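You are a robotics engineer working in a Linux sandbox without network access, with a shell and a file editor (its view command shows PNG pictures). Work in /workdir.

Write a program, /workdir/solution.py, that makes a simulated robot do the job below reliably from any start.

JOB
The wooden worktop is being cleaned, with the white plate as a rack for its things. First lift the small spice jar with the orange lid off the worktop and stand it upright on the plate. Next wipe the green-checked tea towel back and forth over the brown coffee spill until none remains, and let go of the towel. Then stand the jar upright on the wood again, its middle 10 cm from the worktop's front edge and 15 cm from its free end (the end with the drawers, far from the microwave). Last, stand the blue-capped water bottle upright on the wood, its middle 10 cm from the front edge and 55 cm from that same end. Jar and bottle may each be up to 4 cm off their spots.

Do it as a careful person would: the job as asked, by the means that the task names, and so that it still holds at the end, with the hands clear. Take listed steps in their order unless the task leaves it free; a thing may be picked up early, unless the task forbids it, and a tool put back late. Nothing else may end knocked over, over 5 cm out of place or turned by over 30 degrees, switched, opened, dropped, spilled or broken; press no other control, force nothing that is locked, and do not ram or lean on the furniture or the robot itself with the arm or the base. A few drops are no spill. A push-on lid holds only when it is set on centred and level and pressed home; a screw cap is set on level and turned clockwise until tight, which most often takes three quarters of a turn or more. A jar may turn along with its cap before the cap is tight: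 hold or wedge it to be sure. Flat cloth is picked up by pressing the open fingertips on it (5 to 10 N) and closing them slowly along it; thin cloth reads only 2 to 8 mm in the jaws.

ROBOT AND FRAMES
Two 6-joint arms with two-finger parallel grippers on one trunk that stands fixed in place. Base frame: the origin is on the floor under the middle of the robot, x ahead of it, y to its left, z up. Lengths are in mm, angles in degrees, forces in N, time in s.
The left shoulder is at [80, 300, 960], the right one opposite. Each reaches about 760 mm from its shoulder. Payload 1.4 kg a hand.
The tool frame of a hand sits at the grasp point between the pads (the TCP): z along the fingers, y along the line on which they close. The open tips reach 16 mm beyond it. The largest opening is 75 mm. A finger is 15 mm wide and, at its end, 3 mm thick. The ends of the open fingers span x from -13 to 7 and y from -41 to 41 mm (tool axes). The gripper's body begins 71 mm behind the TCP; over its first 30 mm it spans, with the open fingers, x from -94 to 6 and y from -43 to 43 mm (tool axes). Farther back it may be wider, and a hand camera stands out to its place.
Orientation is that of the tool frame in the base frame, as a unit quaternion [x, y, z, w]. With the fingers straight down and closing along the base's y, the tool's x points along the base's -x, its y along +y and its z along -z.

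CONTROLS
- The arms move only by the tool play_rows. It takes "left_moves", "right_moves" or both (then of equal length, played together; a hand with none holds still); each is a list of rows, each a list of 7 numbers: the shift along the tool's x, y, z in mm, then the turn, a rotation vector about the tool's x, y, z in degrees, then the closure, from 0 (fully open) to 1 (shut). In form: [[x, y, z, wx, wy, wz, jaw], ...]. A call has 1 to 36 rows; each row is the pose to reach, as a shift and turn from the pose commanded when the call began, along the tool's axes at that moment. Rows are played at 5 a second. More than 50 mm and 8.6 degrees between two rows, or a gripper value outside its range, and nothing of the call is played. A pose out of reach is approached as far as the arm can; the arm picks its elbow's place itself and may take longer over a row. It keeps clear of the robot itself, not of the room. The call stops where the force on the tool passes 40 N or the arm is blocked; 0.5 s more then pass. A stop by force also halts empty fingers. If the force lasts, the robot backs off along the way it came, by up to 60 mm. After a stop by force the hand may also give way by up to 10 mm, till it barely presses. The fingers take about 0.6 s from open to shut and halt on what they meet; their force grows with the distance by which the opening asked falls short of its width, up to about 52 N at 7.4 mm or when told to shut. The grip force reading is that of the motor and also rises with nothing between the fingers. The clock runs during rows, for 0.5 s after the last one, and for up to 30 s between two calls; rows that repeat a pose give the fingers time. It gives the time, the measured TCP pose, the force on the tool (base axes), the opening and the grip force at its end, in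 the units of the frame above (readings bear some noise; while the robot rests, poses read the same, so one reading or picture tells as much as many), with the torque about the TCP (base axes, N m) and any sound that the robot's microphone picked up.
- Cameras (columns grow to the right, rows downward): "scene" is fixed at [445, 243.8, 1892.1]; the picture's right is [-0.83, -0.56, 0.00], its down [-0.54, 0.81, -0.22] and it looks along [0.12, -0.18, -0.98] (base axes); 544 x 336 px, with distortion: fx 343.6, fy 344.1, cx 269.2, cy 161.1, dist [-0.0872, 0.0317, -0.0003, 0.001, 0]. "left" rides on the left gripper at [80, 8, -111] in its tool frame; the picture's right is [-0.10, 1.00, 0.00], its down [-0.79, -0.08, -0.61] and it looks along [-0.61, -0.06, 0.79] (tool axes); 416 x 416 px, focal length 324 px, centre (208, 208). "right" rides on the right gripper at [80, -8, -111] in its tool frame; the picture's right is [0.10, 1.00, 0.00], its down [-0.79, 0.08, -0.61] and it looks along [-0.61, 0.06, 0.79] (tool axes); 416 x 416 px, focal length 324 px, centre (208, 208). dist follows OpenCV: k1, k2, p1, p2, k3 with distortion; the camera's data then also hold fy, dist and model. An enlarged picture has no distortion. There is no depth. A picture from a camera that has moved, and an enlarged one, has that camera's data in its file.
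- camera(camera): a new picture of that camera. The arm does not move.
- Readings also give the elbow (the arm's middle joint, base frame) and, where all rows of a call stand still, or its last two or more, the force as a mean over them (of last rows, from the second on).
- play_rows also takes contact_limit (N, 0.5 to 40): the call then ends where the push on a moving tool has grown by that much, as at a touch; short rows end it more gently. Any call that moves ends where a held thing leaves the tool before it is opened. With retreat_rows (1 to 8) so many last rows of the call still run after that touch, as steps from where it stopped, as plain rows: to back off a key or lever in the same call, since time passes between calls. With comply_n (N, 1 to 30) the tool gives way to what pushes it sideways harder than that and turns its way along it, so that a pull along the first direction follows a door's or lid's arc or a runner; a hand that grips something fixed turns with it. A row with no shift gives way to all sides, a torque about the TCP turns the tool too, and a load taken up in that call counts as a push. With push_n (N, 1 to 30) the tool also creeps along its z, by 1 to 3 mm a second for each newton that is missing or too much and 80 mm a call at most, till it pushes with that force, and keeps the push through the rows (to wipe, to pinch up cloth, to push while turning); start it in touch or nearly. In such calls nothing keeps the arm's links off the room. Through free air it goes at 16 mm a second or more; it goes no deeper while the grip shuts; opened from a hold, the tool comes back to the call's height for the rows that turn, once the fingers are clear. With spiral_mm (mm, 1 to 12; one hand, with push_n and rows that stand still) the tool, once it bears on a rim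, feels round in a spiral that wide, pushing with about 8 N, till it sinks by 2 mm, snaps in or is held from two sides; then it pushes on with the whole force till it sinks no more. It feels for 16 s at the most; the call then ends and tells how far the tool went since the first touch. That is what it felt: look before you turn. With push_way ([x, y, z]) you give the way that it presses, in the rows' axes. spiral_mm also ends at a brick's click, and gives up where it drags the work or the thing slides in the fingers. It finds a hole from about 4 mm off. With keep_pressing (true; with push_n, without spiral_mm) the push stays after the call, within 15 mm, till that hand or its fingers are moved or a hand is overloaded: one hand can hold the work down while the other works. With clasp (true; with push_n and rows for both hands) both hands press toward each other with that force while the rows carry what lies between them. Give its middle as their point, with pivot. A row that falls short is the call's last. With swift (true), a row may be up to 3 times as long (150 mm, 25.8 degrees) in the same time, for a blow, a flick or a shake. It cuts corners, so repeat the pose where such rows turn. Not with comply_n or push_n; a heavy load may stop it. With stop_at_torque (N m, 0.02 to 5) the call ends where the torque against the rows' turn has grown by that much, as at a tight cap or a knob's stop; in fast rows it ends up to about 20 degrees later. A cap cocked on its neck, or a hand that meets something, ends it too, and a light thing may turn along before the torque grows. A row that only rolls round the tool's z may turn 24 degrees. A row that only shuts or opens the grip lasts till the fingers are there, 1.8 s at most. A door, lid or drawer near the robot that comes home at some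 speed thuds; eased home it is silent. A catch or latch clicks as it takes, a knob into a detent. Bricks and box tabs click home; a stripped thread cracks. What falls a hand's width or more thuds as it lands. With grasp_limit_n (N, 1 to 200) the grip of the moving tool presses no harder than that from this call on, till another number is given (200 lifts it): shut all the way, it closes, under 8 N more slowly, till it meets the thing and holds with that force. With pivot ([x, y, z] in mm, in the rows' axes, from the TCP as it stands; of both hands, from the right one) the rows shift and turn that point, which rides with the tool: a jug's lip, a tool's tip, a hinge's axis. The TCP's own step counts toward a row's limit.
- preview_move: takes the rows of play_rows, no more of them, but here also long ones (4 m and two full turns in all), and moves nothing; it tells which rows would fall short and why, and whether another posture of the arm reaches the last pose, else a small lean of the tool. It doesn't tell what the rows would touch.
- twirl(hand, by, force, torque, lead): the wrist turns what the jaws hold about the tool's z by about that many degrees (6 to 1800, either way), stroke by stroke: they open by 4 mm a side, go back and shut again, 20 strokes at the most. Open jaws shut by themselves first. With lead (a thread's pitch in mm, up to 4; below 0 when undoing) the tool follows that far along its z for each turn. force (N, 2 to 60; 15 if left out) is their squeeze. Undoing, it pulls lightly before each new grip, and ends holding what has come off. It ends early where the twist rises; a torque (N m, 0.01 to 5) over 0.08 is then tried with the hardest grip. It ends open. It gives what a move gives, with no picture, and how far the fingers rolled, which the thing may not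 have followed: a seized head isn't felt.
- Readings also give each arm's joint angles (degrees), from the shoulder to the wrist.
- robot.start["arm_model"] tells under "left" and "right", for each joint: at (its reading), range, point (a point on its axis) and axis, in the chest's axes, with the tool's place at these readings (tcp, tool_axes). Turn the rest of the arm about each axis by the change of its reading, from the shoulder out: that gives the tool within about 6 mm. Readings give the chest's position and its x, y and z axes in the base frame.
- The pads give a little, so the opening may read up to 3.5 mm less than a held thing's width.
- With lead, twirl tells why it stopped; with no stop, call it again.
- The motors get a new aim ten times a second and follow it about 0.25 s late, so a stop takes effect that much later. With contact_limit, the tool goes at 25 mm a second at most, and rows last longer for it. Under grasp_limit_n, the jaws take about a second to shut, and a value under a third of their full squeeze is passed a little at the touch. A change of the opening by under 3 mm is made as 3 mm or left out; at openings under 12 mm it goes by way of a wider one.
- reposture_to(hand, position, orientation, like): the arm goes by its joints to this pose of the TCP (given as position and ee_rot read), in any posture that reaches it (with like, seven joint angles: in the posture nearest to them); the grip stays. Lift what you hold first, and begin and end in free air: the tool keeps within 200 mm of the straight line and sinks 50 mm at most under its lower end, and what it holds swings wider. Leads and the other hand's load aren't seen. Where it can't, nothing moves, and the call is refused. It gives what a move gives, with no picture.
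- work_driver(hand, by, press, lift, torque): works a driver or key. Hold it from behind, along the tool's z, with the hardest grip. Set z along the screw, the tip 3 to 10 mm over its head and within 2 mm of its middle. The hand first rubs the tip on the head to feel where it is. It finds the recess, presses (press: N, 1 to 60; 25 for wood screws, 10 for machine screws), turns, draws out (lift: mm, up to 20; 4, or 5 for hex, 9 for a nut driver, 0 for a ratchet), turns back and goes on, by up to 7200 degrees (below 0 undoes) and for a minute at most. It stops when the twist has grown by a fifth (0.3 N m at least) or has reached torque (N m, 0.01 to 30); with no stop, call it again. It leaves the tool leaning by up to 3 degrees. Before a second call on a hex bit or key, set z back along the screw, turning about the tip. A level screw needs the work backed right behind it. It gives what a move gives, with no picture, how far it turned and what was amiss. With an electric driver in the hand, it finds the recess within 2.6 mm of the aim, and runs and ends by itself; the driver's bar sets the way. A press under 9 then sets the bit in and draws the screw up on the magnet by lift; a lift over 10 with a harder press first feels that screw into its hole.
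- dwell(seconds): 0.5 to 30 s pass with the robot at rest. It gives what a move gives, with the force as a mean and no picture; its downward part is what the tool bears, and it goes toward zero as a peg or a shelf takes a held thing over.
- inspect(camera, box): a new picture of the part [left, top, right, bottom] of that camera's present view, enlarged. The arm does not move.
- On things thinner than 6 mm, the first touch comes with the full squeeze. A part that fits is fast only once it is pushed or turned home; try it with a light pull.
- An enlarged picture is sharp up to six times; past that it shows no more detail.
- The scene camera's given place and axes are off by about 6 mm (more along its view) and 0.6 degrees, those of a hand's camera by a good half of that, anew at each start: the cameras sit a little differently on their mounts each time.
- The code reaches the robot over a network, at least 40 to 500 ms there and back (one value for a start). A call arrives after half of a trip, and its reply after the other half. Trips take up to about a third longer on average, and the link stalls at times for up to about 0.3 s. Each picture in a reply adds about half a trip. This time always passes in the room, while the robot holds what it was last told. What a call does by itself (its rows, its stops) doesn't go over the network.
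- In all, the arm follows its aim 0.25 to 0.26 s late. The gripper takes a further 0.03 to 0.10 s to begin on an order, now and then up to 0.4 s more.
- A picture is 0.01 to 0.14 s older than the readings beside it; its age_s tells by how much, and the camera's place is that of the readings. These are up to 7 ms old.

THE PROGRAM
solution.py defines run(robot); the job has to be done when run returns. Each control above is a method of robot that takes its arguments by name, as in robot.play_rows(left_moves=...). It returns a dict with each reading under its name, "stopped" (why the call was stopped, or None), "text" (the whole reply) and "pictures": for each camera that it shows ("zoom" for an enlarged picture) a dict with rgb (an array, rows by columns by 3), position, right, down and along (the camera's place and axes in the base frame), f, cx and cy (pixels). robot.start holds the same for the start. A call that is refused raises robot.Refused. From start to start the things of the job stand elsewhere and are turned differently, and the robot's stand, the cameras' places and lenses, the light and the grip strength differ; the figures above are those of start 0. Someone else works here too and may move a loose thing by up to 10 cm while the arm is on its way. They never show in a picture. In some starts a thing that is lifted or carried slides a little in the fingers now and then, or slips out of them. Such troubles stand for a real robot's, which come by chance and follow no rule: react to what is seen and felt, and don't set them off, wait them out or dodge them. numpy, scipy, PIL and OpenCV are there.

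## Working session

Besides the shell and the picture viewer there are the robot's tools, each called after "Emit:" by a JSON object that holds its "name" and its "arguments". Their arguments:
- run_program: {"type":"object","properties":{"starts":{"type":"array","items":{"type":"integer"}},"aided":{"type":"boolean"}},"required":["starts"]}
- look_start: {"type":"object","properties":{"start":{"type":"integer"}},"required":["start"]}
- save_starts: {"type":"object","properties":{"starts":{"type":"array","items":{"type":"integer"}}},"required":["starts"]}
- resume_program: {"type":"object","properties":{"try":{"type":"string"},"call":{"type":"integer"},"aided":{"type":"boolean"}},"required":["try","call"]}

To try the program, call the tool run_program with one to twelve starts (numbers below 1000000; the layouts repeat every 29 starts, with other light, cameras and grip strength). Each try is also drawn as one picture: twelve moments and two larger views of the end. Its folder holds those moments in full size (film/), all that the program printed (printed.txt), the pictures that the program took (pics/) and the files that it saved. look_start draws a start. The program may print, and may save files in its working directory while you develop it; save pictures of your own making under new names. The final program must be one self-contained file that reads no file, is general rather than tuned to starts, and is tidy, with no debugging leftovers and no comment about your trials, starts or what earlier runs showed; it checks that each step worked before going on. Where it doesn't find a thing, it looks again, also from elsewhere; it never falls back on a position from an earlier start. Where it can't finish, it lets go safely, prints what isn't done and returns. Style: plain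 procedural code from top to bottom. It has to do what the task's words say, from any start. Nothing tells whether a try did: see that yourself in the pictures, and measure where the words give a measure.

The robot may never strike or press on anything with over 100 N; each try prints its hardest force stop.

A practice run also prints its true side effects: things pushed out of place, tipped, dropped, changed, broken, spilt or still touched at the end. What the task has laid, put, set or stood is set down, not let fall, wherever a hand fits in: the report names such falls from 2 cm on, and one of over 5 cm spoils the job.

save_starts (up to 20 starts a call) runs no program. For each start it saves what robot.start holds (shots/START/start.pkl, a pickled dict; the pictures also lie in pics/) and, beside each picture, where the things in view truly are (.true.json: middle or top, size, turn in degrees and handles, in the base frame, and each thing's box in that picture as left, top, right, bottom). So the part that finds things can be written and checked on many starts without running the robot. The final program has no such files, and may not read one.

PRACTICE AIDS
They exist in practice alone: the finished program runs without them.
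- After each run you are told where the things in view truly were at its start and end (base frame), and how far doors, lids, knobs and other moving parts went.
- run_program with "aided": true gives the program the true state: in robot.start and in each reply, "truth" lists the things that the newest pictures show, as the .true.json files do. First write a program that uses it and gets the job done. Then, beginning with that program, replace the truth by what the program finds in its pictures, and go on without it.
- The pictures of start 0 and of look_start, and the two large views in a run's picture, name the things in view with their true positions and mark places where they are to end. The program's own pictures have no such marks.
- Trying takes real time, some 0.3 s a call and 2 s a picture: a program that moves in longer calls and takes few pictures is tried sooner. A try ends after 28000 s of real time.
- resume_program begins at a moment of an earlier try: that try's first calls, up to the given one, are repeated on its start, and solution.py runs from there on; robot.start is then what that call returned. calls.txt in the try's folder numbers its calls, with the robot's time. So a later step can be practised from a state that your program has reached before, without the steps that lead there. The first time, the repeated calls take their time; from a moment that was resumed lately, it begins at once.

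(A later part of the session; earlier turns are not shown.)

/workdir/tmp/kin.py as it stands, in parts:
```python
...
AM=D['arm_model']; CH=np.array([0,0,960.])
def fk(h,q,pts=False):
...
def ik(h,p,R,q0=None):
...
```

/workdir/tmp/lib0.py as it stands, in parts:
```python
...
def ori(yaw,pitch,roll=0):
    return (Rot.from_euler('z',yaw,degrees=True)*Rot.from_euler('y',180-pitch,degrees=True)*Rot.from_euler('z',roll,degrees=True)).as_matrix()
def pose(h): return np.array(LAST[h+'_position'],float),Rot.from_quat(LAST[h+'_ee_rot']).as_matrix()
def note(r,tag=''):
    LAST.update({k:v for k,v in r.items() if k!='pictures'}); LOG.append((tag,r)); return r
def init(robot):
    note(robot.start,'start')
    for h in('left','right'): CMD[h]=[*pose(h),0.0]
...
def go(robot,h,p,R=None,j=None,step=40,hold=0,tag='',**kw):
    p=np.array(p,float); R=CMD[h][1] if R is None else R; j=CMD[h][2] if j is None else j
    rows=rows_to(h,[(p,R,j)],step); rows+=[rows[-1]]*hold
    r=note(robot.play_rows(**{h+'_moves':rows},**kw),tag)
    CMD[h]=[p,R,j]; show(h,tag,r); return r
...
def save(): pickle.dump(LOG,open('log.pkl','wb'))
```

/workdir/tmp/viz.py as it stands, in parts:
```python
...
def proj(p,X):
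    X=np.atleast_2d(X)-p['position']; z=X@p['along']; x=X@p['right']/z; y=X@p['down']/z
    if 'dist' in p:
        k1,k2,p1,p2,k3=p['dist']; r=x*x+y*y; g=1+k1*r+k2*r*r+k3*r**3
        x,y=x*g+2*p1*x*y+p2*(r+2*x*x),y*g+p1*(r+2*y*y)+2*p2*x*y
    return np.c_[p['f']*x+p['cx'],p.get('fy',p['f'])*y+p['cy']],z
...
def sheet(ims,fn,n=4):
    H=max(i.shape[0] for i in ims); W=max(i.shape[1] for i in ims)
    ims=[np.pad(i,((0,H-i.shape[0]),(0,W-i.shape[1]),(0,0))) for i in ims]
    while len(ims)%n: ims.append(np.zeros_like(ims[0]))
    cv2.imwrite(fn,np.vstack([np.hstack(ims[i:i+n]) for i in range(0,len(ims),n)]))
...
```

```bash
cd /workdir; grep -v '^left\|^chest\|^right' runs/006_start10/printed.txt | cut -c1-170 | sed -n '3,70p'; cat > tmp/fit.py <<'E'
import pickle,numpy as np,sys
sys.path.insert(0,'tmp'); import kin
from kin import *
np.set_printoptions(precision=2,suppress=True,linewidth=170)
am,data=pickle.load(open('runs/006_start10/data.pkl','rb')); kin.AM.update(am)
idx=[0,1,3,4,5,6]
def jac(h,q):
    p,R=fk(h,q); J=[]
    for i in idx:
        q2=np.array(q,float); q2[i]+=.01; p2,R2=fk(h,q2)
        J.append(np.r_[(p2-p)/1000,Rot.from_matrix(R2@R.T).as_rotvec()]/np.radians(.01))
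    return np.array(J).T
print(data[0][3]['text'])
E=[];T=[];Q=[]
for p,R,r,r2 in data:
    q=np.array(r2['left_joint angles']); qc,_=ik('left',p,R,q)
    pm=np.array(r2['left_position']); Rm=Rot.from_quat(r2['left_ee_rot']).as_matrix()
    qm,_=ik('left',pm,Rm,q)
    tau=jac('left',q).T@np.r_[r2['left_force'],r2['left_moment']]
    E.append((qc-qm)[idx]);T.append(tau);Q.append(qm[idx])
    print((qc-qm)[idx],tau,np.round(Q[-1]-Q[max(0,len(Q)-2)],1),(qm-q)[idx].round(1),(pm-r['left_position']).round(1))
E=np.radians(E);T=np.array(T)
for j in range(6): print(j,np.polyfit(E[:,j],T[:,j],1),np.corrcoef(E[:,j],T[:,j])[0,1])
E
python3 tmp/fit.py
```

```text
up1 left t 4.1 cmd [ 380.  380. 1100.] err [-3.  -3.3 -5.8] rot [-0.1  1.1 -0. ] F [-1.0, -1.3, -4.3] w 75.0 0.1 q [-17.3, -9.3, 0.0, 92.3, 59.4, 79.1, -13.6]   []
 left t 6.5 cmd [ 600.  420. 1080.] err [-2.7 -0.9  0.5] rot [ 0.1  0.6 -0.3] F [-4.6, -1.3, -2.0] w 75.0 0.0 q [-12.7, 15.1, 0.0, 90.7, 4.7, 89.2, -0.6]   []
 left t 7.9 cmd [ 611.   401.6 1043.3] err [-0.9  0.5  6.2] rot [ 0.  -0.3  0.4] F [1.1, 1.3, 3.6] w 75.0 0.0 q [-11.9, 16.2, 0.0, 101.5, -13.0, 83.1, -8.4]   []
 left t 11.4 cmd [ 608.5  438.4 1083.5] err [ 0.5 -4.5 -1.4] rot [ 0.2  0.1 -0.8] F [-8.2, -2.0, -3.3] w 75.0 0.0 q [-12.9, 16.2, 0.0, 93.6, -4.7, 95.2, 9.1]   []
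 left t 14.9 cmd [ 628.6  382.7 1098.4] err [-3.1  3.1  3.9] rot [ 0.1 -0.5  0.6] F [-8.8, -2.0, -3.6] w 75.0 0.0 q [-8.9, 17.0, 0.0, 89.1, -2.3, 88.6, -1.1]   []
 left t 18.3 cmd [ 584.   413.8 1042.3] err [ 1.5  0.2 -5.4] rot [-0.   0.5  0.2] F [9.5, 0.9, 0.6] w 75.0 0.1 q [-14.2, 13.0, 0.0, 105.7, -10.9, 82.4, -4.7]   []
 left t 22.0 cmd [ 609.2  410.7 1119.8] err [-0.1 -0.1  3.2] rot [ 0.3 -0.4 -0.3] F [-6.3, -0.4, -2.6] w 75.0 0.0 q [-8.3, 16.1, 0.0, 83.0, 7.8, 100.6, 0.7]   []
 left t 25.5 cmd [ 615.1  411.1 1050.8] err [-1.2 -2.5  8. ] rot [ 0.6 -0.2  0. ] F [-0.6, 0.4, 1.3] w 75.0 0.0 q [-9.8, 18.2, 0.0, 92.7, -1.5, 95.6, 4.4]   []
 left t 28.9 cmd [ 598.9  451.2 1114.7] err [ 3.9 -2.3 -7.7] rot [-0.3  1.2  0.3] F [-2.7, -1.0, -4.4] w 75.0 0.1 q [-17.4, 18.0, 0.0, 81.4, 10.7, 83.0, 0.4]   []
 left t 32.4 cmd [ 607.5  407.  1071.3] err [ 1.2  0.5 11. ] rot [ 0.4 -1.5 -0.3] F [-1.6, -0.1, 0.7] w 75.0 0.1 q [-8.7, 18.6, 0.0, 83.7, 10.8, 98.5, 1.8]   []
 left t 35.8 cmd [ 566.7  446.6 1103. ] err [ 0.7  0.6 -4.6] rot [ 0.2  1.  -0.1] F [4.9, 0.1, 3.6] w 75.0 0.1 q [-20.2, 8.6, 0.0, 99.2, -2.4, 78.1, 3.4]   []
 left t 39.3 cmd [ 586.9  392.  1076. ] err [-3.4 -0.1  3.1] rot [ 0.3 -0.4 -0.6] F [-6.4, -0.3, -3.4] w 75.0 0.0 q [-8.6, 12.6, 0.0, 91.4, 10.1, 97.0, 10.1]   []
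 left t 42.4 cmd [ 592.4  395.9 1047.3] err [-1.9  0.1  7.2] rot [ 0.1 -0.4  0.2] F [-6.2, -2.2, -1.7] w 75.0 0.0 q [-8.9, 14.1, 0.0, 95.9, 2.8, 94.2, -0.9]   []
 left t 45.8 cmd [ 576.   455.4 1069.2] err [ 1.4  0.  -7. ] rot [-0.5  1.4  0.1] F [4.5, 0.5, 0.4] w 75.0 0.1 q [-19.9, 13.2, 0.0, 98.2, -1.5, 76.5, -11.3]   []
 left t 49.0 cmd [ 598.2  433.6 1080. ] err [-1.6  1.1  5.6] rot [ 0.6 -1.1 -0.2] F [-8.4, -1.5, -3.0] w 75.0 0.1 q [-14.7, 14.7, 0.0, 92.1, 1.4, 87.0, -4.4]   []
 left t 52.0 cmd [ 613.5  418.8 1087.7] err [-1.6 -0.1  3. ] rot [ 0.4 -0.5 -0.5] F [-5.8, -1.4, -2.9] w 75.0 0.0 q [-12.1, 17.6, 0.0, 86.3, 5.4, 89.5, -2.2]   []
 left t 54.9 cmd [ 597.4  427.  1086.3] err [ 4.  -1.7 -8.1] rot [ 0.3  0.7 -0.4] F [7.6, 0.5, 2.1] w 75.0 0.1 q [-12.4, 17.4, 0.0, 86.2, 9.3, 91.9, -1.1]   []
 left t 58.1 cmd [ 612.8  434.  1065.4] err [ 0.3 -3.6  6.6] rot [ 0.1 -0.6  0. ] F [2.9, -0.8, 1.4] w 75.0 0.1 q [-12.7, 17.6, 0.0, 92.8, -4.0, 91.4, -2.2]   []
 left t 61.1 cmd [ 589.5  434.2 1091.7] err [  1.9  -1.7 -11.5] rot [ 0.4  1.  -0.1] F [2.6, -0.3, -0.3] w 75.0 0.0 q [-14.1, 14.7, 0.0, 90.9, 5.4, 89.9, 0.9]   []
 left t 64.1 cmd [ 609.1  432.7 1073. ] err [-3.9  0.2  1.3] rot [-0.   0.2  0.3] F [-4.9, -1.4, -1.1] w 75.0 0.0 q [-13.8, 17.5, 0.0, 89.0, 4.0, 88.8, -3.1]   []
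 left t 67.2 cmd [ 586.2  427.  1083.4] err [ 1.4 -0.2 -6. ] rot [ 0.2  1.2 -0.2] F [4.7, 1.1, 1.9] w 75.0 0.0 q [-15.3, 13.3, 0.0, 94.2, 2.5, 84.1, 0.4]   []
 left t 70.2 cmd [ 607.7  420.4 1092.9] err [-3.1  0.4  3.7] rot [ 0.5 -0.5 -0. ] F [-6.2, -0.6, -2.5] w 75.0 0.1 q [-13.8, 15.3, 0.0, 89.4, 2.6, 85.8, 0.9]   []
 left t 73.0 cmd [ 595.3  417.9 1094. ] err [-0.8  2.  -7.4] rot [ 0.2  0.8 -0.2] F [-0.3, 0.4, -2.2] w 75.0 0.1 q [-12.9, 15.3, 0.0, 87.8, 9.1, 89.4, 0.9]   []
 left t 76.0 cmd [ 611.6  411.8 1068.7] err [-1.7  0.3  7.4] rot [ 0.1 -0.6  0.3] F [-0.4, 0.0, 2.4] w 75.0 0.1 q [-11.7, 16.8, 0.0, 90.8, 1.3, 89.3, -0.5]   []
 left t 78.9 cmd [ 609.3  421.8 1073.7] err [-0.1 -4.4 -1. ] rot [-0.3  0.3 -0.4] F [1.0, -1.1, 0.9] w 75.0 0.2 q [-12.3, 16.8, 0.0, 92.0, -0.4, 88.9, -0.9]   []
 left t 81.8 cmd [ 613.8  416.1 1081.6] err [-2.8  1.5 -1.9] rot [ 0.2  0.  -0. ] F [-4.6, 0.5, -2.1] w 75.0 0.1 q [-12.0, 16.8, 0.0, 90.8, 0.3, 90.5, 2.1]   []
 left t 84.7 cmd [ 599.1  424.1 1075.4] err [ 5.7 -2.3 -4.2] rot [ 0.  -0.1  0.1] F [6.7, 1.4, 1.8] w 75.0 0.0 q [-12.5, 16.7, 0.0, 91.2, 2.1, 90.3, -0.6]   []
 left t 87.5 cmd [ 595.1  418.7 1075.8] err [ 4.4 -1.  -3.5] rot [ 0.3  0.1 -0.1] F [9.0, 1.7, 3.1] w 75.0 0.0 q [-12.2, 15.5, 0.0, 92.1, 2.9, 90.1, -0.7]   []
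 left t 90.3 cmd [ 604.4  416.3 1083.6] err [-2.2 -0.6  0.8] rot [ 0.5 -0.5 -0. ] F [-6.5, -1.3, -2.1] w 75.0 0.0 q [-12.3, 15.6, 0.0, 89.8, 4.3, 89.1, -0.6]   []
 left t 93.2 cmd [ 599.9  424.8 1082.8] err [ 0.1 -2.8  0.5] rot [ 0.3 -0.3  0.1] F [-1.0, -0.5, -1.0] w 75.0 0.0 q [-13.0, 15.6, 0.0, 89.8, 4.8, 88.8, -1.4]   []
 left t 96.1 cmd [ 603.8  420.1 1078.4] err [-2.2  0.4  5.1] rot [ 0.5 -0.5 -0.2] F [-4.5, -1.7, 0.0] w 75.0 0.1 q [-12.4, 15.7, 0.0, 89.8, 4.3, 90.5, 0.4]   []
 left t 99.0 cmd [ 603.8  423.1 1081.7] err [-1.  -1.2  3.7] rot [ 0.2 -0.2  0.1] F [0.9, -0.6, 2.6] w 75.0 0.1 q [-12.5, 15.7, 0.0, 90.1, 3.2, 90.4, -0.4]   []
 left t 101.8 cmd [ 603.6  417.5 1076.4] err [-1.   1.3  5.4] rot [ 0.4 -0.   0.2] F [-0.2, 1.2, 2.0] w 75.0 0.0 q [-12.2, 15.7, 0.0, 90.6, 3.1, 90.5, 0.4]   []
 left t 104.6 cmd [ 599.   424.1 1080.6] err [ 0.5 -4.2 -3.4] rot [-0.  -0.   0.2] F [-4.4, -1.2, -3.2] w 75.0 0.1 q [-12.6, 15.7, 0.0, 90.6, 4.4, 89.7, -0.2]   []
 left t 107.5 cmd [ 600.2  415.9 1084.8] err [-0.2 -0.1 -2.6] rot [-0.1 -0.2  0. ] F [-3.5, 0.2, -1.9] w 75.0 0.0 q [-12.1, 15.7, 0.0, 89.3, 6.0, 90.1, -0.4]   []
 left t 110.3 cmd [ 604.8  420.9 1078.2] err [-0.4 -3.7  7.2] rot [ 0.4 -0.6 -0.3] F [1.0, -0.1, 1.7] w 75.0 0.1 q [-12.5, 15.8, 0.0, 90.0, 3.2, 88.7, -0.1]   []
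 left t 113.3 cmd [ 600.8  421.  1084.6] err [ 1.1 -2.7 -2.2] rot [-0.1 -0.1 -0.1] F [-1.1, -0.3, -1.9] w 75.0 0.0 q [-12.7, 15.7, 0.0, 90.0, 4.2, 88.5, -1.0]   []
 left t 116.1 cmd [ 596.8  418.9 1075.6] err [ 1.8 -0.7 -2.7] rot [ 0.2  0.2 -0.1] F [-0.5, 0.9, -0.3] w 75.0 0.1 q [-12.3, 15.6, 0.0, 91.3, 4.1, 90.2, 0.0]   []
pre left t 119.4 cmd [ 700.  420. 1030.] err [-0.9  1.  -2.5] rot [-0.2  1.1  0.2] F [-7.9, -2.6, 0.8] w 75.0 0.1 q [-10.7, 36.7, 0.0, 89.4, -34.9, 90.2, 0.0]   []
1030 90 800 every row is in reach
1030 90 810 every row is in reach
1030 90 815 every row is in reach
1030 90 820 every row is in reach
1030 90 825 left hand would fall short: row 1 (row 1: the arm is stretched; short by 4.0 mm and 0.0 degrees; another posture of the arm reaches the last pose)
1030 90 830 left hand would fall short: row 1 (row 1: the arm is stretched; short by 9.0 mm and 0.0 degrees; no clear posture reaches the last pose from here)
1030 90 840 left hand would fall short: row 1 (row 1: the arm is stretched; short by 20.0 mm and 0.0 degrees; no clear posture reaches the last pose from here)
pre left t 122.8 cmd [ 700.  420. 1050.] err [2.5 0.9 1.7] rot [-0.2  0.2  0.3] F [2.4, 0.6, -0.7] w 75.0 0.0 q [-10.5, 36.6, 0.0, 89.5, -41.0, 90.3, 0.0]   []
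1050 95 800 every row is in reach
1050 95 810 every row is in reach
1050 95 815 every row is in reach
1050 95 820 every row is in reach
1050 95 825 every row is in reach
1050 95 830 left hand would fall short: row 1 (row 1: the arm is stretched; short by 5.0 mm and 0.0 degrees; no clear posture reaches the last pose from here)
1050 95 840 left hand would fall short: row 1 (row 1: the arm is stretched; short by 17.0 mm and 0.0 degrees; no clear posture reaches the last pose from here)
pre left t 126.0 cmd [ 700.  420. 1070.] err [ 2.1 -0.2 -3.3] rot [-0.   0.5  0.2] F [2.9, 0.8, 1.0] w 75.0 0.0 q [-10.5, 36.7, 0.0, 90.7, -46.9, 90.3, -0.1]   []
1070 100 800 every row is in reach
1070 100 810 every row is in reach
1070 100 815 every row is in reach
1070 100 820 every row is in reach
1070 100 825 every row is in reach
1070 100 830 left hand would fall short: row 1 (row 1: the arm is stretched; short by 4.0 mm and 0.0 degrees; another posture of the arm reaches the last pose)
1070 100 840 left hand would fall short: row 1 (row 1: the arm is stretched; short by 14.0 mm and 0.0 degrees; no clear posture reaches the last pose from here)
pre left t 129.2 cmd [ 700.  420. 1110.] err [  1.3   0.3 -20.4] rot [-0.4  2.3  0.3] F [-1.5, -0.4, -3.1] w 75.0 0.0 q [-10.6, 35.8, 0.0, 89.8, -48.2, 90.2, -0.1]   []
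1110 105 800 every row is in reach
1110 105 810 every row is in reach
1110 105 815 every row is in reach
1110 105 820 every row is in reach
1110 105 825 left hand would fall short: row 1 (row 1: the arm is stretched; short by 4.0 mm and 0.0 degrees; no clear posture reaches the last pose from here)
time: 9.8
left_position: [610.3, 401.9, 1049.8]
left_ee_rot: [0.012, 0.79, 0.061, 0.609]
left_force: [-0.3, 0.4, 2.3]
left_mean force: [0.38, 0.49, 1.8]
left_moment: [-0.02, 0.07, 0.04]
left_gripper_width: 75.0
left_grip_force: 0.0
left_joint angles: [-11.9, 16.2, 0.0, 101.6, -13.2, 83.1, -8.4]
left_elbow: [151.9, 319.2, 1214.1]
right_position: [396.9, -302.1, 884.1]
right_ee_rot: [0.0, 1.0, 0.0, 0.0]
right_force: [-0.4, -0.1, 0.2]
right_mean force: [-0.13, -0.02, 0.12]
right_moment: [0.05, 0.03, 0.0]
right_gripper_width: 75.0
right_grip_force: 0.0
right_joint angles: [-0.3, 26.8, 0.0, 93.3, 59.9, 90.0, -0.3]
right_elbow: [199.1, -301.1, 1196.1]
chest position: [0.1, -0.1, 960.0]
chest axes: [[1.0, 0.0, 0.0], [0.0, 1.0, 0.0], [0.0, 0.0, 1.0]]
[-0.14  0.59  0.28 -0.33 -0.68 -0.26] [-0.29 -1.19 -0.96 -0.41  0.1  -0.01] [0. 0. 0. 0. 0. 0.] [ 0.  -0.   0.  -0.   0.1  0.1] [ 0.2 -0.2  0.3]
[-0.39  0.09 -0.13 -0.02  0.32  0.35] [ 0.03  0.71  1.24  0.66 -0.03 -0.05] [-1.  -0.  -8.1  8.6 12.  17.4] [ 0. -0. -0.  0. -0. -0.] [0.1 0.  1.1]
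[ 0.19  0.72 -0.4   0.09 -0.17 -0.1 ] [-0.13  0.72  1.66  0.96  0.09  0.03] [  4.    0.9  -4.5   2.3  -6.9 -10.1] [-0.   0.   0.   0.  -0.1  0.1] [ 0.4 -1.2  0. ]
[-0.06 -0.66 -0.18  0.22 -0.19 -0.05] [ 0.35  0.41 -0.8  -0.49 -0.01  0.09] [-5.4 -4.  16.8 -8.5 -6.1 -3.8] [-0.1 -0.  -0.   0.1 -0.2 -0.1] [-0.7  0.  -1.2]
[0.01 0.22 0.11 0.16 0.21 0.28] [-0.64  0.72  1.49  0.91  0.21 -0.11] [  6.    3.2 -23.   18.6  18.5   5.5] [ 0.   0.1 -0.1  0.   0.1  0. ] [ 0.1 -0.2  0.3]
[-0.43  0.68  0.59 -0.94 -0.61  0.4 ] [-0.22 -0.72 -0.72 -0.31  0.1  -0.01] [-1.5  2.   9.9 -9.4 -5.1  3.7] [ 0.  -0.   0.1 -0.1  0.   0. ] [ 0.   0.1 -0.2]
[-0.54 -1.18  0.78 -0.67 -0.77 -0.22] [ 0.12  1.23  1.46  0.77 -0.01  0.04] [ -7.7  -0.1 -11.5  12.4 -12.7  -4.1] [-0.1  0.  -0.2  0.1 -0.1 -0. ] [0.  0.1 0.3]
[0.07 0.55 0.16 0.45 0.37 0.25] [-0.11 -1.09 -0.79 -0.31  0.03 -0.05] [ 8.8  0.6  2.9 -0.  15.5  1.4] [ 0.   0.  -0.   0.  -0.1 -0. ] [-0.7 -0.6 -3.1]
[-0.04 -0.45  0.33 -0.89 -0.07  0.59] [ 0.34 -0.38 -1.4  -0.82  0.01  0.03] [-11.5 -10.2  15.4 -13.4 -20.4   1.6] [-0.   0.  -0.   0.  -0.1  0. ] [-0.5 -0.2 -0.2]
[ 0.14  0.89 -0.63  0.23  0.55  0.48] [-0.2   0.27  1.18  0.77  0.07 -0.09] [11.6  4.3 -8.3 12.8 19.   6.7] [ 0.   0.  -0.1  0.1  0.   0. ] [ 0.6 -0.2  0.6]
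[ 0.    0.76  0.31 -0.62 -0.19 -0.07] [ 0.34 -0.61  0.29  0.35 -0.05  0.04] [ -0.3   1.4   4.9  -7.5  -2.8 -11.1] [ 0.  -0.1  0.1 -0.1 -0.1 -0. ] [ 0.   0.1 -0.1]
[-0.06 -0.98  0.84 -1.31 -0.12 -0.02] [ 0.02  0.04 -0.79 -0.5   0.07 -0.  ] [-11.1  -0.9   2.   -4.1 -17.7 -10.4] [-0.1  0.1 -0.1  0.1 -0.  -0. ] [-0.1  0.2  0. ]
[ 0.2   0.63 -0.71  0.96  0.25  0.5 ] [-0.06  0.28  1.35  0.86 -0.03 -0.07] [ 5.3  1.6 -6.   2.9 10.5  6.9] [ 0.  -0.1 -0.   0.1  0.  -0. ] [ 0.3  0.2 -1.9]
[ 0.13  0.64 -0.65  0.62  0.55  0.43] [-0.09  0.58  1.73  1.1  -0.    0.  ] [ 2.5  2.8 -5.9  3.9  2.4  2.3] [-0.   0.  -0.   0.1 -0.   0.1] [ 0.1 -0.2  0.2]
[-0.45 -0.95 -0.04  0.52 -0.14  0.45] [ 0.03  0.53 -0.37 -0.45 -0.04 -0.02] [-0.2 -0.3  0.1  3.8  2.4  1. ] [ 0.  -0.1  0.1 -0.1 -0.  -0. ] [-0.1 -1.1  0.8]
[-0.5   0.4   0.27 -0.19 -0.49 -0.14] [ 0.28 -0.71 -0.3  -0.03 -0.07  0.05] [ -0.4   0.4   6.6 -13.1  -0.4  -1.2] [ 0.   0.  -0.  -0.  -0.  -0.1] [ 0.1  0.  -1.2]
[-0.42 -0.8  -0.88  0.83 -0.57  0.45] [-0.11  1.36  1.13  0.47  0.06 -0.03] [-1.4 -3.  -2.   9.3 -1.4  3.3] [ 0.   0.  -0.  -0.   0.1  0.1] [0.1 0.1 0.1]
[ 0.1   0.77 -0.54 -0.42 -0.18 -0.04] [-0.08  0.21  0.98  0.68  0.01  0.09] [ 0.2  2.8 -1.9 -1.3 -1.3 -4. ] [-0.1  0.  -0.1  0.1 -0.1  0. ] [-0.1  0.3  0.1]
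[-0.09 -0.81  0.54 -0.85 -0.01  0.57] [ 0.35 -0.05 -1.27 -0.86 -0.03  0.01] [-1.5 -4.3  5.4 -1.8 -4.7  3.4] [-0.1 -0.1  0.  -0.2 -0.2  0. ] [-0.1  0.1 -0.2]
[ 0.06  0.91 -0.77  0.42 -0.04  0.38] [-0.42  0.29  1.34  0.84  0.08 -0.1 ] [ 1.6  2.1 -5.   0.5  1.9  0.6] [ 0.   0.1 -0.1  0.2  0.1 -0. ] [ 0.1 -0.1  0.1]
[ 0.32 -0.27 -0.74  0.35  0.49  0.48] [-0.09  0.76  0.86  0.41  0.01 -0.  ] [ 0.9 -0.1 -1.6  6.3  3.4  0.1] [-0.  -0.  -0.1  0.  -0.1  0.1] [ 0.2 -0.1  0.2]
[ 0.    0.74  0.13 -0.25 -0.23 -0.15] [-0.36 -0.69 -0.67 -0.31  0.09  0.02] [ 1.3  1.5  3.2 -8.   0.1 -1.5] [ 0.   0.   0.1 -0.2  0.1  0. ] [ 0.  -0.1 -0.2]
[-0.36  0.03 -0.02 -0.26 -0.24 -0.23] [ 0.64 -0.6  -0.75 -0.35 -0.16  0.11] [-0.8  0.   1.1 -1.6 -0.4 -0.5] [-0.   0.   0.  -0.1  0.  -0. ] [0.1 1.3 0.1]
[ 0.21  0.53 -1.07  0.56  0.16  0.29] [-0.42  0.43  1.11  0.66  0.08 -0.1 ] [ 0.4  0.  -1.2  0.8  1.6  3. ] [-0.   0.  -0.  -0.   0.1 -0. ] [ 0.  -0.2  0.3]
[-0.5  -1.14  0.35  0.88 -0.56 -0.17] [ 0.74  0.27 -1.07 -0.84 -0.23  0.06] [-0.5 -0.1  0.4  1.9 -0.3 -2.7] [-0.   0.  -0.1  0.1 -0.1 -0. ] [-0.1  0.1 -0.4]
[-0.27 -0.94  0.42  0.48 -0.3   0.23] [ 0.28 -0.56 -1.74 -1.15 -0.07 -0.01] [ 0.2 -1.2  0.9  0.7 -0.1 -0.1] [ 0.   0.  -0.   0.   0.1 -0. ] [-0.2  0.3 -0.1]
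[-0.1   0.78 -1.25  1.03 -0.22  0.36] [-0.    0.16  1.    0.65  0.02 -0.01] [-0.   0.  -2.2  1.3 -1.1  0.1] [ 0.  -0.   0.1 -0.  -0.1 -0.1] [0.  0.  0.2]
[-0.44  0.31 -0.64  0.76 -0.58  0.06] [ 0.7  -0.03  0.7   0.5  -0.19  0.1 ] [-0.7 -0.   0.   0.3 -0.1 -0.8] [ 0.  -0.   0.2 -0.2 -0.  -0. ] [0.  0.2 0. ]
[ 0.09  0.78 -0.36  0.17  0.19  0.4 ] [-0.58 -0.87 -0.37 -0.06  0.16 -0.05] [ 0.5  0.1 -0.  -0.4  1.5  1.9] [-0.  -0.   0.1 -0.1 -0.1 -0. ] [ 0.  -0.2  0. ]
[-0.17  0.39  0.12 -0.3  -0.27  0.02] [-0.28 -1.16 -0.93 -0.38  0.08 -0.  ] [-0.  -0.   0.4 -1.2  0.1 -0.9] [ 0.  -0.   0.1 -0.2  0.1 -0. ] [ 0.   0.1 -0.2]
[ 0.01  0.28  0.72 -0.87 -0.36  0.33] [-0.18 -0.76 -0.72 -0.31  0.05 -0.03] [ 0.3  0.   0.3  0.1 -0.   0.8] [-0.   0.  -0.   0.1 -0.  -0. ] [ 0.  -0.1 -0.2]
[-0.6   0.07 -0.86  0.83 -0.7  -0.31] [ 0.53  0.48  0.83  0.46 -0.13  0.07] [-0.4 -0.1  0.1  1.1 -0.8 -0.5] [-0.  -0.1  0.1 -0.  -0.   0.1] [0.  0.2 0.2]
[-0.02  0.1  -0.79  0.82 -0.   -0.13] [-1.16  0.46  0.96  0.54  0.32 -0.08] [ 0.6  0.  -1.4  1.7  0.4 -0.3] [-0.  -0.   0.1 -0.1  0.1  0. ] [ 0.1 -0.2  0.2]
[-0.48  0.63  0.22 -0.2  -0.39  0.21] [ 0.61 -1.14 -1.16 -0.55 -0.14  0.05] [-0.5  0.1  0.7 -2.7 -1.2  0.2] [ 0.  -0.   0.  -0.   0.1 -0. ] [-0.1  0.1 -0.2]
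[-0.35 -0.1  -0.44  0.6  -0.22 -0.2 ] [ 0.09  0.55  0.26  0.04 -0.01  0.02] [-0.2 -0.  -0.1  1.1 -0.5 -0.8] [-0.   0.1 -0.1  0.1 -0.1  0.1] [0. 0. 0.]
[-0.23 -0.44  0.09  0.2  -0.18  0.29] [-0.15 -0.03 -0.78 -0.56  0.03 -0.06] [ 0.4 -0.2  1.5 -0.3  1.7  0.8] [ 0.  -0.   0.1 -0.1  0.  -0.1] [ 0.  -0.4  0.1]
0 [-48.5   -0.12] -0.5397489742060064
1 [-21.8    0.04] -0.365394041931134
2 [-71.82  -0.06] -0.6654815137460297
3 [21.44  0.05] 0.3703678619305538
4 [5.39 0.03] 0.3093394903050919
5 [-6.68  0.02] -0.5502584785922884
```

```bash
cd /workdir; cat tmp/lib0.py > solution.py; cat >> solution.py <<'E'
def show(*a): pass
def nat(p,s=1): return np.degrees(np.arctan2(p[1]-300*s,p[0]-60))
def run(robot):
    init(robot)
    T={t['name']:np.array(t.get('centre',t.get('top'))) for t in robot.start['truth']}
    jar,bot=T['spice jar'],T['water bottle']
    for h,s in(('left',1),('right',-1)):
        p,R=pose(h)
        go(robot,h,p+[-70,0,0],tag='back')
        go(robot,h,[320,300*s,1000],ori(0,20),tag='up1')
        go(robot,h,[340,300*s,1140],ori(0,28),tag='up1')
    def shot(h,p,yaw,pitch,roll=0):
        go(robot,h,p,ori(yaw,pitch,roll),hold=1); note(robot.camera(camera=h),'cam')
    note(robot.camera(camera='scene'),'cam')
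    h='left'
    shot(h,[340,300,1140],0,28)
    shot(h,[340,220,1140],-16,28)
    shot(h,[380,380,1180],-25,38)
    shot(h,[380,150,1180],-10,38)
    shot(h,[480,230,1180],-15,42)
    shot(h,[500,230,1100],-15,26)
    shot(h,[300,250,1020],-12,40)
    y=nat(jar); u=np.array([np.cos(np.radians(y)),np.sin(np.radians(y)),0])
    shot(h,np.r_[(jar-u*170)[:2],1020],y,50)
    shot(h,np.r_[(jar-u*100)[:2],1000],y,65)
    shot(h,np.r_[(jar-u*60)[:2],985],y,65)
    shot(h,np.r_[(jar-u*100)[:2],1080],y,65)
    y=nat(bot); u=np.array([np.cos(np.radians(y)),np.sin(np.radians(y)),0])
    shot(h,np.r_[(bot-u*220)[:2],1130],y,45)
    shot(h,np.r_[(bot-u*140)[:2],1110],y,55)
    shot(h,np.r_[(bot-u*140)[:2],1130],y,80)
    go(robot,h,[340,300,1140],ori(0,28))
    h='right'
    shot(h,[340,-300,1140],0,28)
    shot(h,[340,-200,1140],22,28)
    shot(h,[420,-150,1150],30,35)
    shot(h,[500,-200,1100],35,28)
    shot(h,[520,-130,1050],35,30)
    save()
E
```

```text
(no output)
```

Emit:
{"name": "run_program", "arguments": {"starts": [0,2,11,12], "aided": true}}

```text
start 0: the program ran to its end; ended at 47 s after 46 calls; force stops 0; side effects: none; picture: runs/007_start0/film.png
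truly, at the start (base frame, mm): spice jar middle [583.0, 183.0, 960.0], turned 92.0 degrees; side plate middle [762.0, 110.0, 920.0], turned 0.0 degrees; tea towel middle [710.0, -284.0, 913.0], its own corners [[569.0, -386.0, 911.0], [575.0, -384.0, 913.0], [575.0, -384.0, 915.0], [571.0, -377.0, 917.0]], 26% lying open; counter worktop top [838.0, -370.0, 910.0], turned -90.0 degrees; water bottle middle [787.0, 90.0, 1023.0], turned 0.0 degrees; lid middle [583.0, 183.0, 1004.0], turned 92.0 degrees; top counter drawer middle [774.0, 128.0, 778.0], slid to 0.0 (shut 0.0, open 475.0); left counter cupboard door middle [577.0, -454.0, 510.0], turned to 0.0 degrees (shut 0.0, open 94.0)
truly, at the end (base frame, mm): spice jar middle [583.0, 183.0, 960.0], turned 92.0 degrees; side plate middle [762.0, 110.0, 920.0], turned 0.0 degrees; tea towel middle [710.0, -284.0, 913.0], its own corners [[569.0, -386.0, 911.0], [575.0, -384.0, 913.0], [575.0, -384.0, 915.0], [571.0, -377.0, 917.0]], 26% lying open; counter worktop top [838.0, -370.0, 910.0], turned -90.0 degrees; water bottle middle [787.0, 90.0, 1023.0], turned 0.0 degrees; lid middle [583.0, 183.0, 1004.0], turned 92.0 degrees; lid middle [787.0, 90.0, 1126.0], turned 0.0 degrees
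truly, parts that move: top counter drawer slides from 0 (shut) to 475 (open) mm: 0 at the start, 0 to 0 on the way, 0 at the end; left counter cupboard door turns from 0 (shut) to 94 (open) degrees: 0 at the start, 0 to 0 on the way, 0 at the end; second counter drawer slides from 0 (shut) to 475 (open) mm: 0 at the start, 0 to 0 on the way, 0 at the end

start 2: the program ran to its end; ended at 42 s after 46 calls; force stops 0; side effects: none; picture: runs/007_start2/film.png
truly, at the start (base frame, mm): spice jar middle [605.0, 254.0, 960.0], turned 102.0 degrees; side plate middle [754.0, 160.0, 920.0], turned 0.0 degrees; tea towel middle [660.0, -234.0, 913.0], its own corners [[519.0, -336.0, 911.0], [525.0, -334.0, 913.0], [525.0, -334.0, 915.0], [521.0, -327.0, 917.0]], 26% lying open; counter worktop top [788.0, -320.0, 910.0], turned -90.0 degrees; water bottle middle [779.0, 140.0, 1023.0], turned 0.0 degrees; lid middle [605.0, 254.0, 1004.0], turned 102.0 degrees; top counter drawer middle [724.0, 178.0, 778.0], slid to 0.0 (shut 0.0, open 475.0); left counter cupboard door middle [527.0, -404.0, 510.0], turned to 0.0 degrees (shut 0.0, open 94.0); second counter drawer middle [724.0, 178.0, 634.0], slid to 0.0 (shut 0.0, open 475.0)
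truly, at the end (base frame, mm): spice jar middle [605.0, 254.0, 960.0], turned 102.0 degrees; side plate middle [754.0, 160.0, 920.0], turned 0.0 degrees; tea towel middle [660.0, -234.0, 913.0], its own corners [[519.0, -336.0, 911.0], [525.0, -334.0, 913.0], [525.0, -334.0, 915.0], [521.0, -327.0, 917.0]], 26% lying open; counter worktop top [788.0, -320.0, 910.0], turned -90.0 degrees; water bottle middle [779.0, 140.0, 1023.0], turned 0.0 degrees; lid middle [605.0, 254.0, 1004.0], turned 102.0 degrees; lid middle [779.0, 140.0, 1126.0], turned 0.0 degrees
truly, parts that move: top counter drawer slides from 0 (shut) to 475 (open) mm: 0 at the start, 0 to 0 on the way, 0 at the end; left counter cupboard door turns from 0 (shut) to 94 (open) degrees: 0 at the start, 0 to 0 on the way, 0 at the end; second counter drawer slides from 0 (shut) to 475 (open) mm: 0 at the start, 0 to 0 on the way, 0 at the end

start 11: the program ran to its end; ended at 48 s after 46 calls; force stops 0; side effects: none; picture: runs/007_start11/film.png
truly, at the start (base frame, mm): spice jar middle [578.0, 259.0, 960.0], turned -125.0 degrees; side plate middle [651.0, 110.0, 920.0], turned 0.0 degrees; tea towel middle [660.0, -284.0, 913.0], its own corners [[519.0, -386.0, 911.0], [525.0, -384.0, 913.0], [525.0, -384.0, 915.0], [521.0, -377.0, 917.0]], 26% lying open; counter worktop top [788.0, -370.0, 910.0], turned -90.0 degrees; water bottle middle [676.0, 90.0, 1023.0], turned 0.0 degrees; lid middle [578.0, 259.0, 1004.0], turned -125.0 degrees; top counter drawer middle [724.0, 128.0, 778.0], slid to 0.0 (shut 0.0, open 475.0); lid middle [676.0, 90.0, 1126.0], turned 0.0 degrees; left counter cupboard door middle [527.0, -454.0, 510.0], turned to 0.0 degrees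 (shut 0.0, open 94.0); second counter drawer middle [724.0, 128.0, 634.0], slid to 0.0 (shut 0.0, open 475.0)
truly, at the end (base frame, mm): spice jar middle [578.0, 259.0, 960.0], turned -125.0 degrees; side plate middle [651.0, 110.0, 920.0], turned 0.0 degrees; tea towel middle [660.0, -284.0, 913.0], its own corners [[519.0, -386.0, 911.0], [525.0, -384.0, 913.0], [525.0, -384.0, 915.0], [521.0, -377.0, 917.0]], 26% lying open; counter worktop top [788.0, -370.0, 910.0], turned -90.0 degrees; water bottle middle [676.0, 90.0, 1023.0], turned 0.0 degrees; lid middle [578.0, 259.0, 1004.0], turned -125.0 degrees; lid middle [676.0, 90.0, 1126.0], turned 0.0 degrees; top counter drawer middle [724.0, 128.0, 778.0], slid to 0.0 (shut 0.0, open 475.0)
truly, parts that move: top counter drawer slides from 0 (shut) to 475 (open) mm: 0 at the start, 0 to 0 on the way, 0 at the end; left counter cupboard door turns from 0 (shut) to 94 (open) degrees: 0 at the start, 0 to 0 on the way, 0 at the end; second counter drawer slides from 0 (shut) to 475 (open) mm: 0 at the start, 0 to 0 on the way, 0 at the end

start 12: the program ran to its end; ended at 40 s after 46 calls; force stops 0; side effects: none; picture: runs/007_start12/film.png
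truly, at the start (base frame, mm): spice jar middle [606.0, 247.0, 960.0], turned 83.0 degrees; side plate middle [608.0, 110.0, 920.0], turned 0.0 degrees; tea towel middle [710.0, -284.0, 913.0], its own corners [[569.0, -386.0, 911.0], [575.0, -384.0, 913.0], [575.0, -384.0, 915.0], [571.0, -377.0, 917.0]], 26% lying open; counter worktop top [838.0, -370.0, 910.0], turned -90.0 degrees; water bottle middle [633.0, 90.0, 1023.0], turned 0.0 degrees; lid middle [606.0, 247.0, 1004.0], turned 83.0 degrees; lid middle [633.0, 90.0, 1126.0], turned 0.0 degrees; top counter drawer middle [774.0, 128.0, 778.0], slid to 0.0 (shut 0.0, open 475.0); left counter cupboard door middle [577.0, -454.0, 510.0], turned to 0.0 degrees (shut 0.0, open 94.0)
truly, at the end (base frame, mm): spice jar middle [606.0, 247.0, 960.0], turned 83.0 degrees; side plate middle [608.0, 110.0, 920.0], turned 0.0 degrees; tea towel middle [710.0, -284.0, 913.0], its own corners [[569.0, -386.0, 911.0], [575.0, -384.0, 913.0], [575.0, -384.0, 915.0], [571.0, -377.0, 917.0]], 26% lying open; counter worktop top [838.0, -370.0, 910.0], turned -90.0 degrees; water bottle middle [633.0, 90.0, 1023.0], turned 0.0 degrees; lid middle [633.0, 90.0, 1126.0], turned 0.0 degrees; lid middle [606.0, 247.0, 1004.0], turned 83.0 degrees
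truly, parts that move: top counter drawer slides from 0 (shut) to 475 (open) mm: 0 at the start, 0 to 0 on the way, 0 at the end; left counter cupboard door turns from 0 (shut) to 94 (open) degrees: 0 at the start, 0 to 0 on the way, 0 at the end; second counter drawer slides from 0 (shut) to 475 (open) mm: 0 at the start, 0 to 0 on the way, 0 at the end
```

```bash
cd /workdir; python3 - <<'E'
import pickle,sys,cv2,numpy as np
sys.path.insert(0,'tmp'); from viz import *
L=pickle.load(open('runs/007_start2/log.pkl','rb')); ims=[]
for tag,r in L[1:]:
    for c,p in r.get('pictures',{}).items():
        if c in('left','right'):
            im=p['rgb'][:,:,::-1].copy()
            if len(ims)==1: print([(t['name'],t.get('box')) for t in r['truth']])
            for t in r['truth']:
                if 'box' in t: b=t['box']; cv2.rectangle(im,b[:2],b[2:],(255,0,255),1)
            ims.append(im[::-1,::-1])
sheet(ims[:16],'tmp/v.png')
E
ls runs/007_start2/pics | head -12
```

```text
[('spice jar', None), ('side plate', None), ('tea towel', None), ('counter worktop', None), ('water bottle', None), ('lid', None), ('lid', None)]
000_left.json
000_left.png
000_right.json
000_right.png
000_scene.json
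000_scene.png
008_scene.json
008_scene.png
010_left.json
010_left.png
012_left.json
012_left.png
```

View /workdir/tmp/v.png

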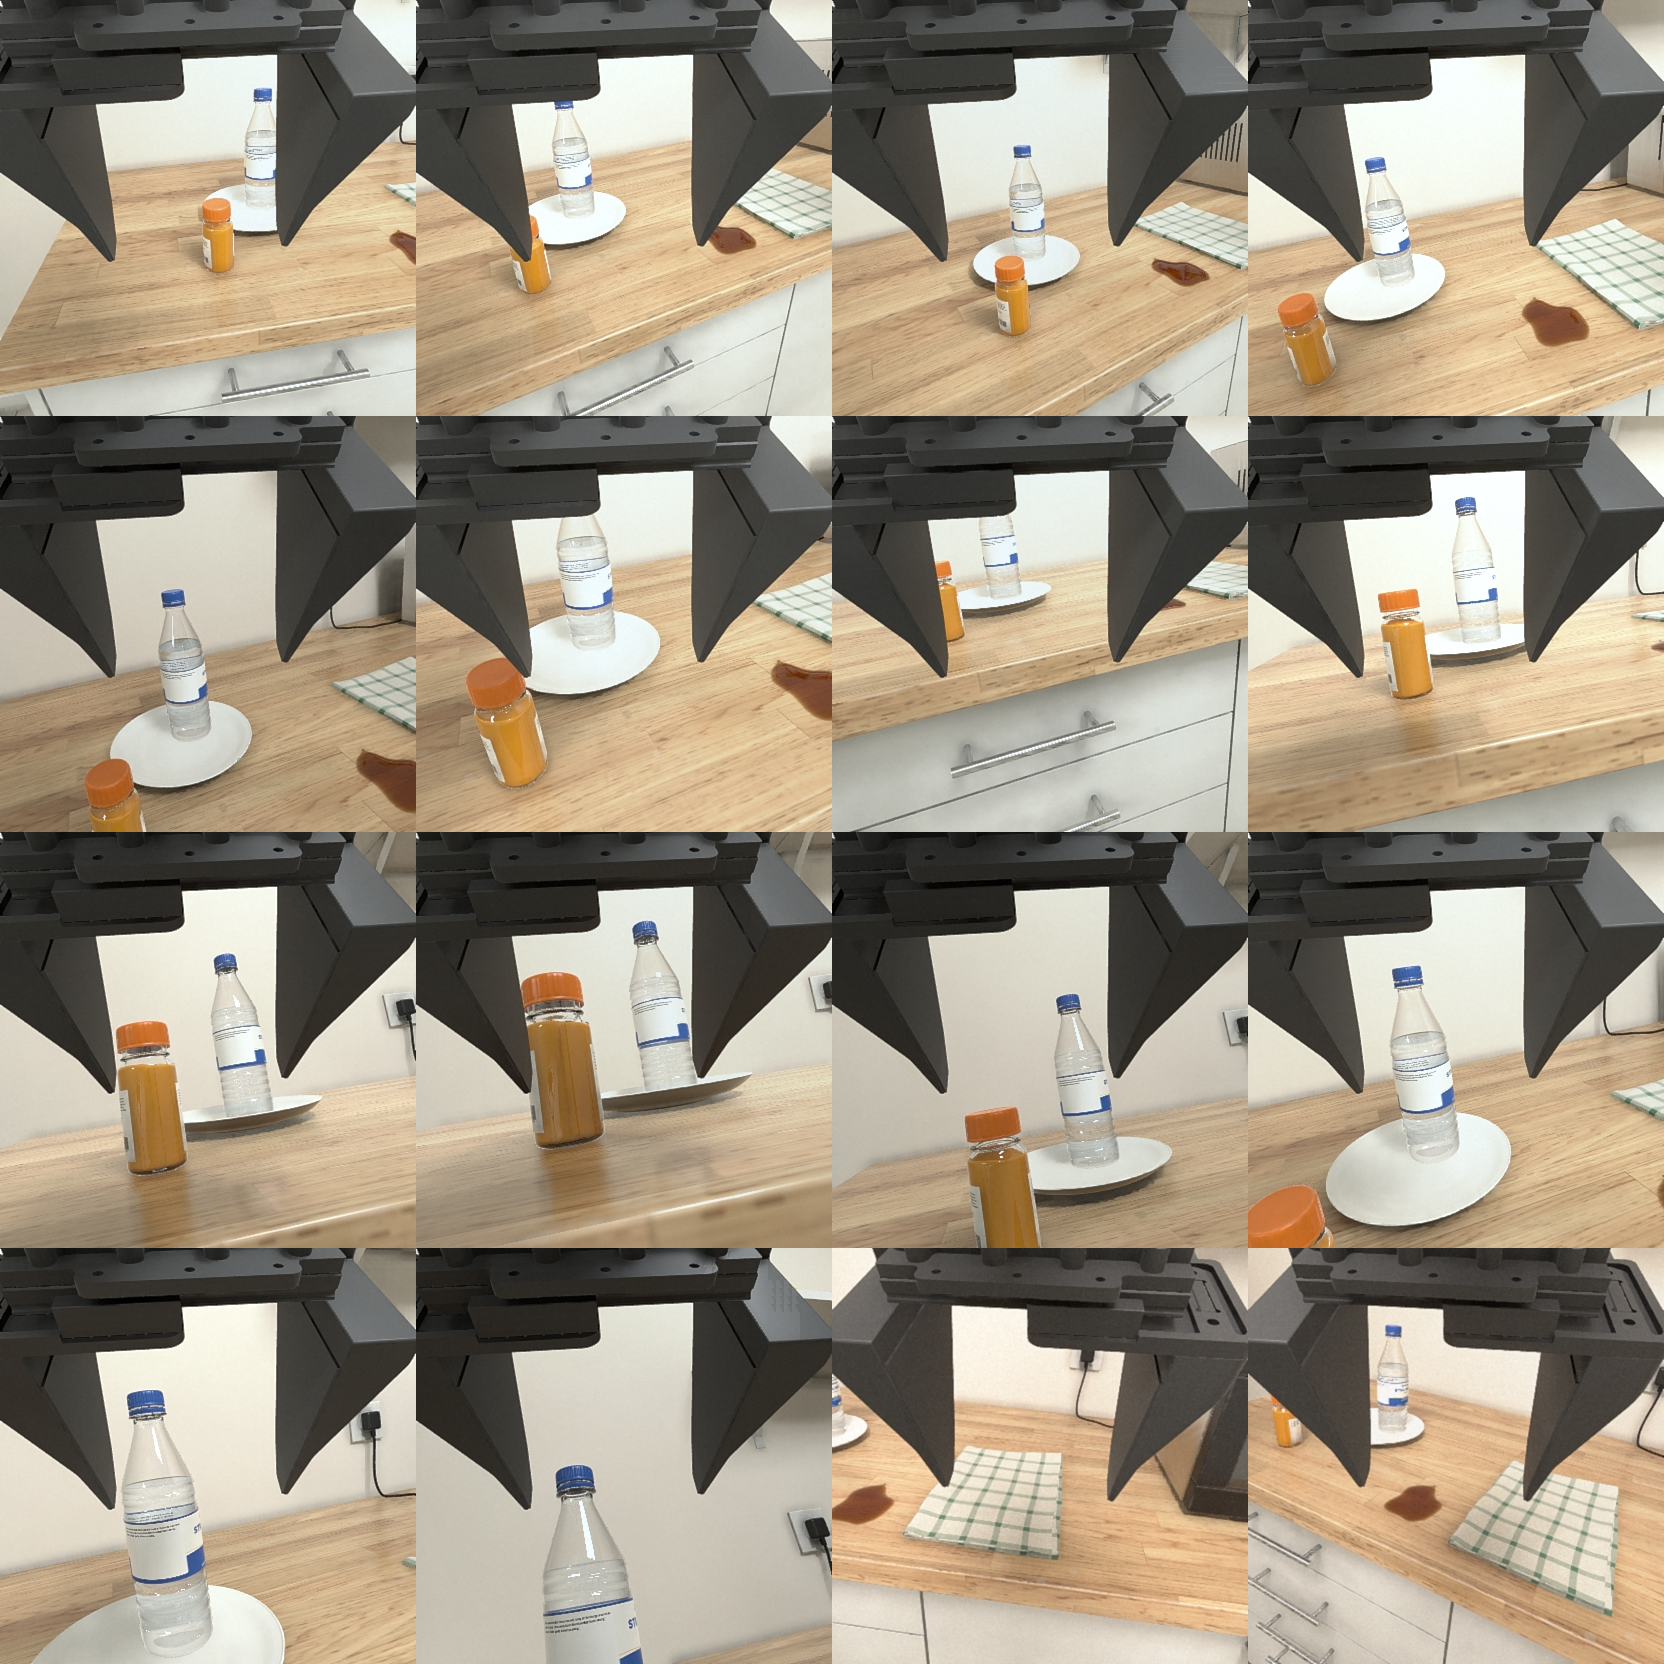

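```bash
cd /workdir; cat > tmp/cols.py <<'E'
import pickle,json,sys,cv2,numpy as np
sys.path.insert(0,'tmp'); from viz import *
from scipy.spatial.transform import Rotation as Rot
np.set_printoptions(precision=2,suppress=True,linewidth=170)
crops=[]
M={'left':[],'right':[]}
for s in range(40):
    d=pickle.load(open(f'shots/{s}/start.pkl','rb')); p=d['pictures']['scene']
    t={x['name']:x for x in json.load(open(f'shots/{s}/pics/000_scene.true.json'))['things']}
    for h in M:
        c=d['pictures'][h]; R=Rot.from_quat(d[h+'_ee_rot']).as_matrix()
        M[h].append(np.r_[R.T@(c['position']-d[h+'_position']),R.T@c['along'],c['f'],c['rgb'].shape[0],'dist' in c])
    if s in(3,7,14,15,17,32,39,5,20): continue
    tw=np.array(t['tea towel']['centre'])
    pts={'lid':np.array(t['spice jar']['centre'])+[0,0,50],'cap':np.array(t['water bottle']['centre'])+[0,0,107],'spill':tw+[-85,175,-3]}
    row=[]
    for k,X in pts.items():
        u,v=proj(p,X)[0][0].round().astype(int)
        row.append(cv2.resize(cv2.getRectSubPix(p['rgb'],(40,40),(float(u),float(v))),None,fx=3,fy=3,interpolation=cv2.INTER_NEAREST)[:,:,::-1])
    crops.append(np.hstack(row))
sheet(crops[:28],'tmp/v.png',4)
for h in M:
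    a=np.array(M[h]); print(h,a.mean(0),a.std(0),a.min(0),a.max(0),sep='\n')
E
python3 tmp/cols.py
```

```text
left
[  80.45    7.94 -111.43   -0.61   -0.06    0.79  323.6   416.      0.  ]
[0.32 0.26 0.29 0.   0.   0.   0.   0.   0.  ]
[  80.03    7.41 -112.     -0.61   -0.06    0.79  323.6   416.      0.  ]
[  81.86    8.46 -110.18   -0.61   -0.06    0.79  323.6   416.      0.  ]
right
[  80.36   -7.72 -110.19   -0.61    0.06    0.79  323.6   416.      0.  ]
[1.08 0.88 0.4  0.   0.   0.   0.   0.   0.  ]
[  77.58   -9.3  -110.58   -0.61    0.06    0.79  323.6   416.      0.  ]
[  82.03   -6.3  -108.16   -0.61    0.06    0.79  323.6   416.      0.  ]
```

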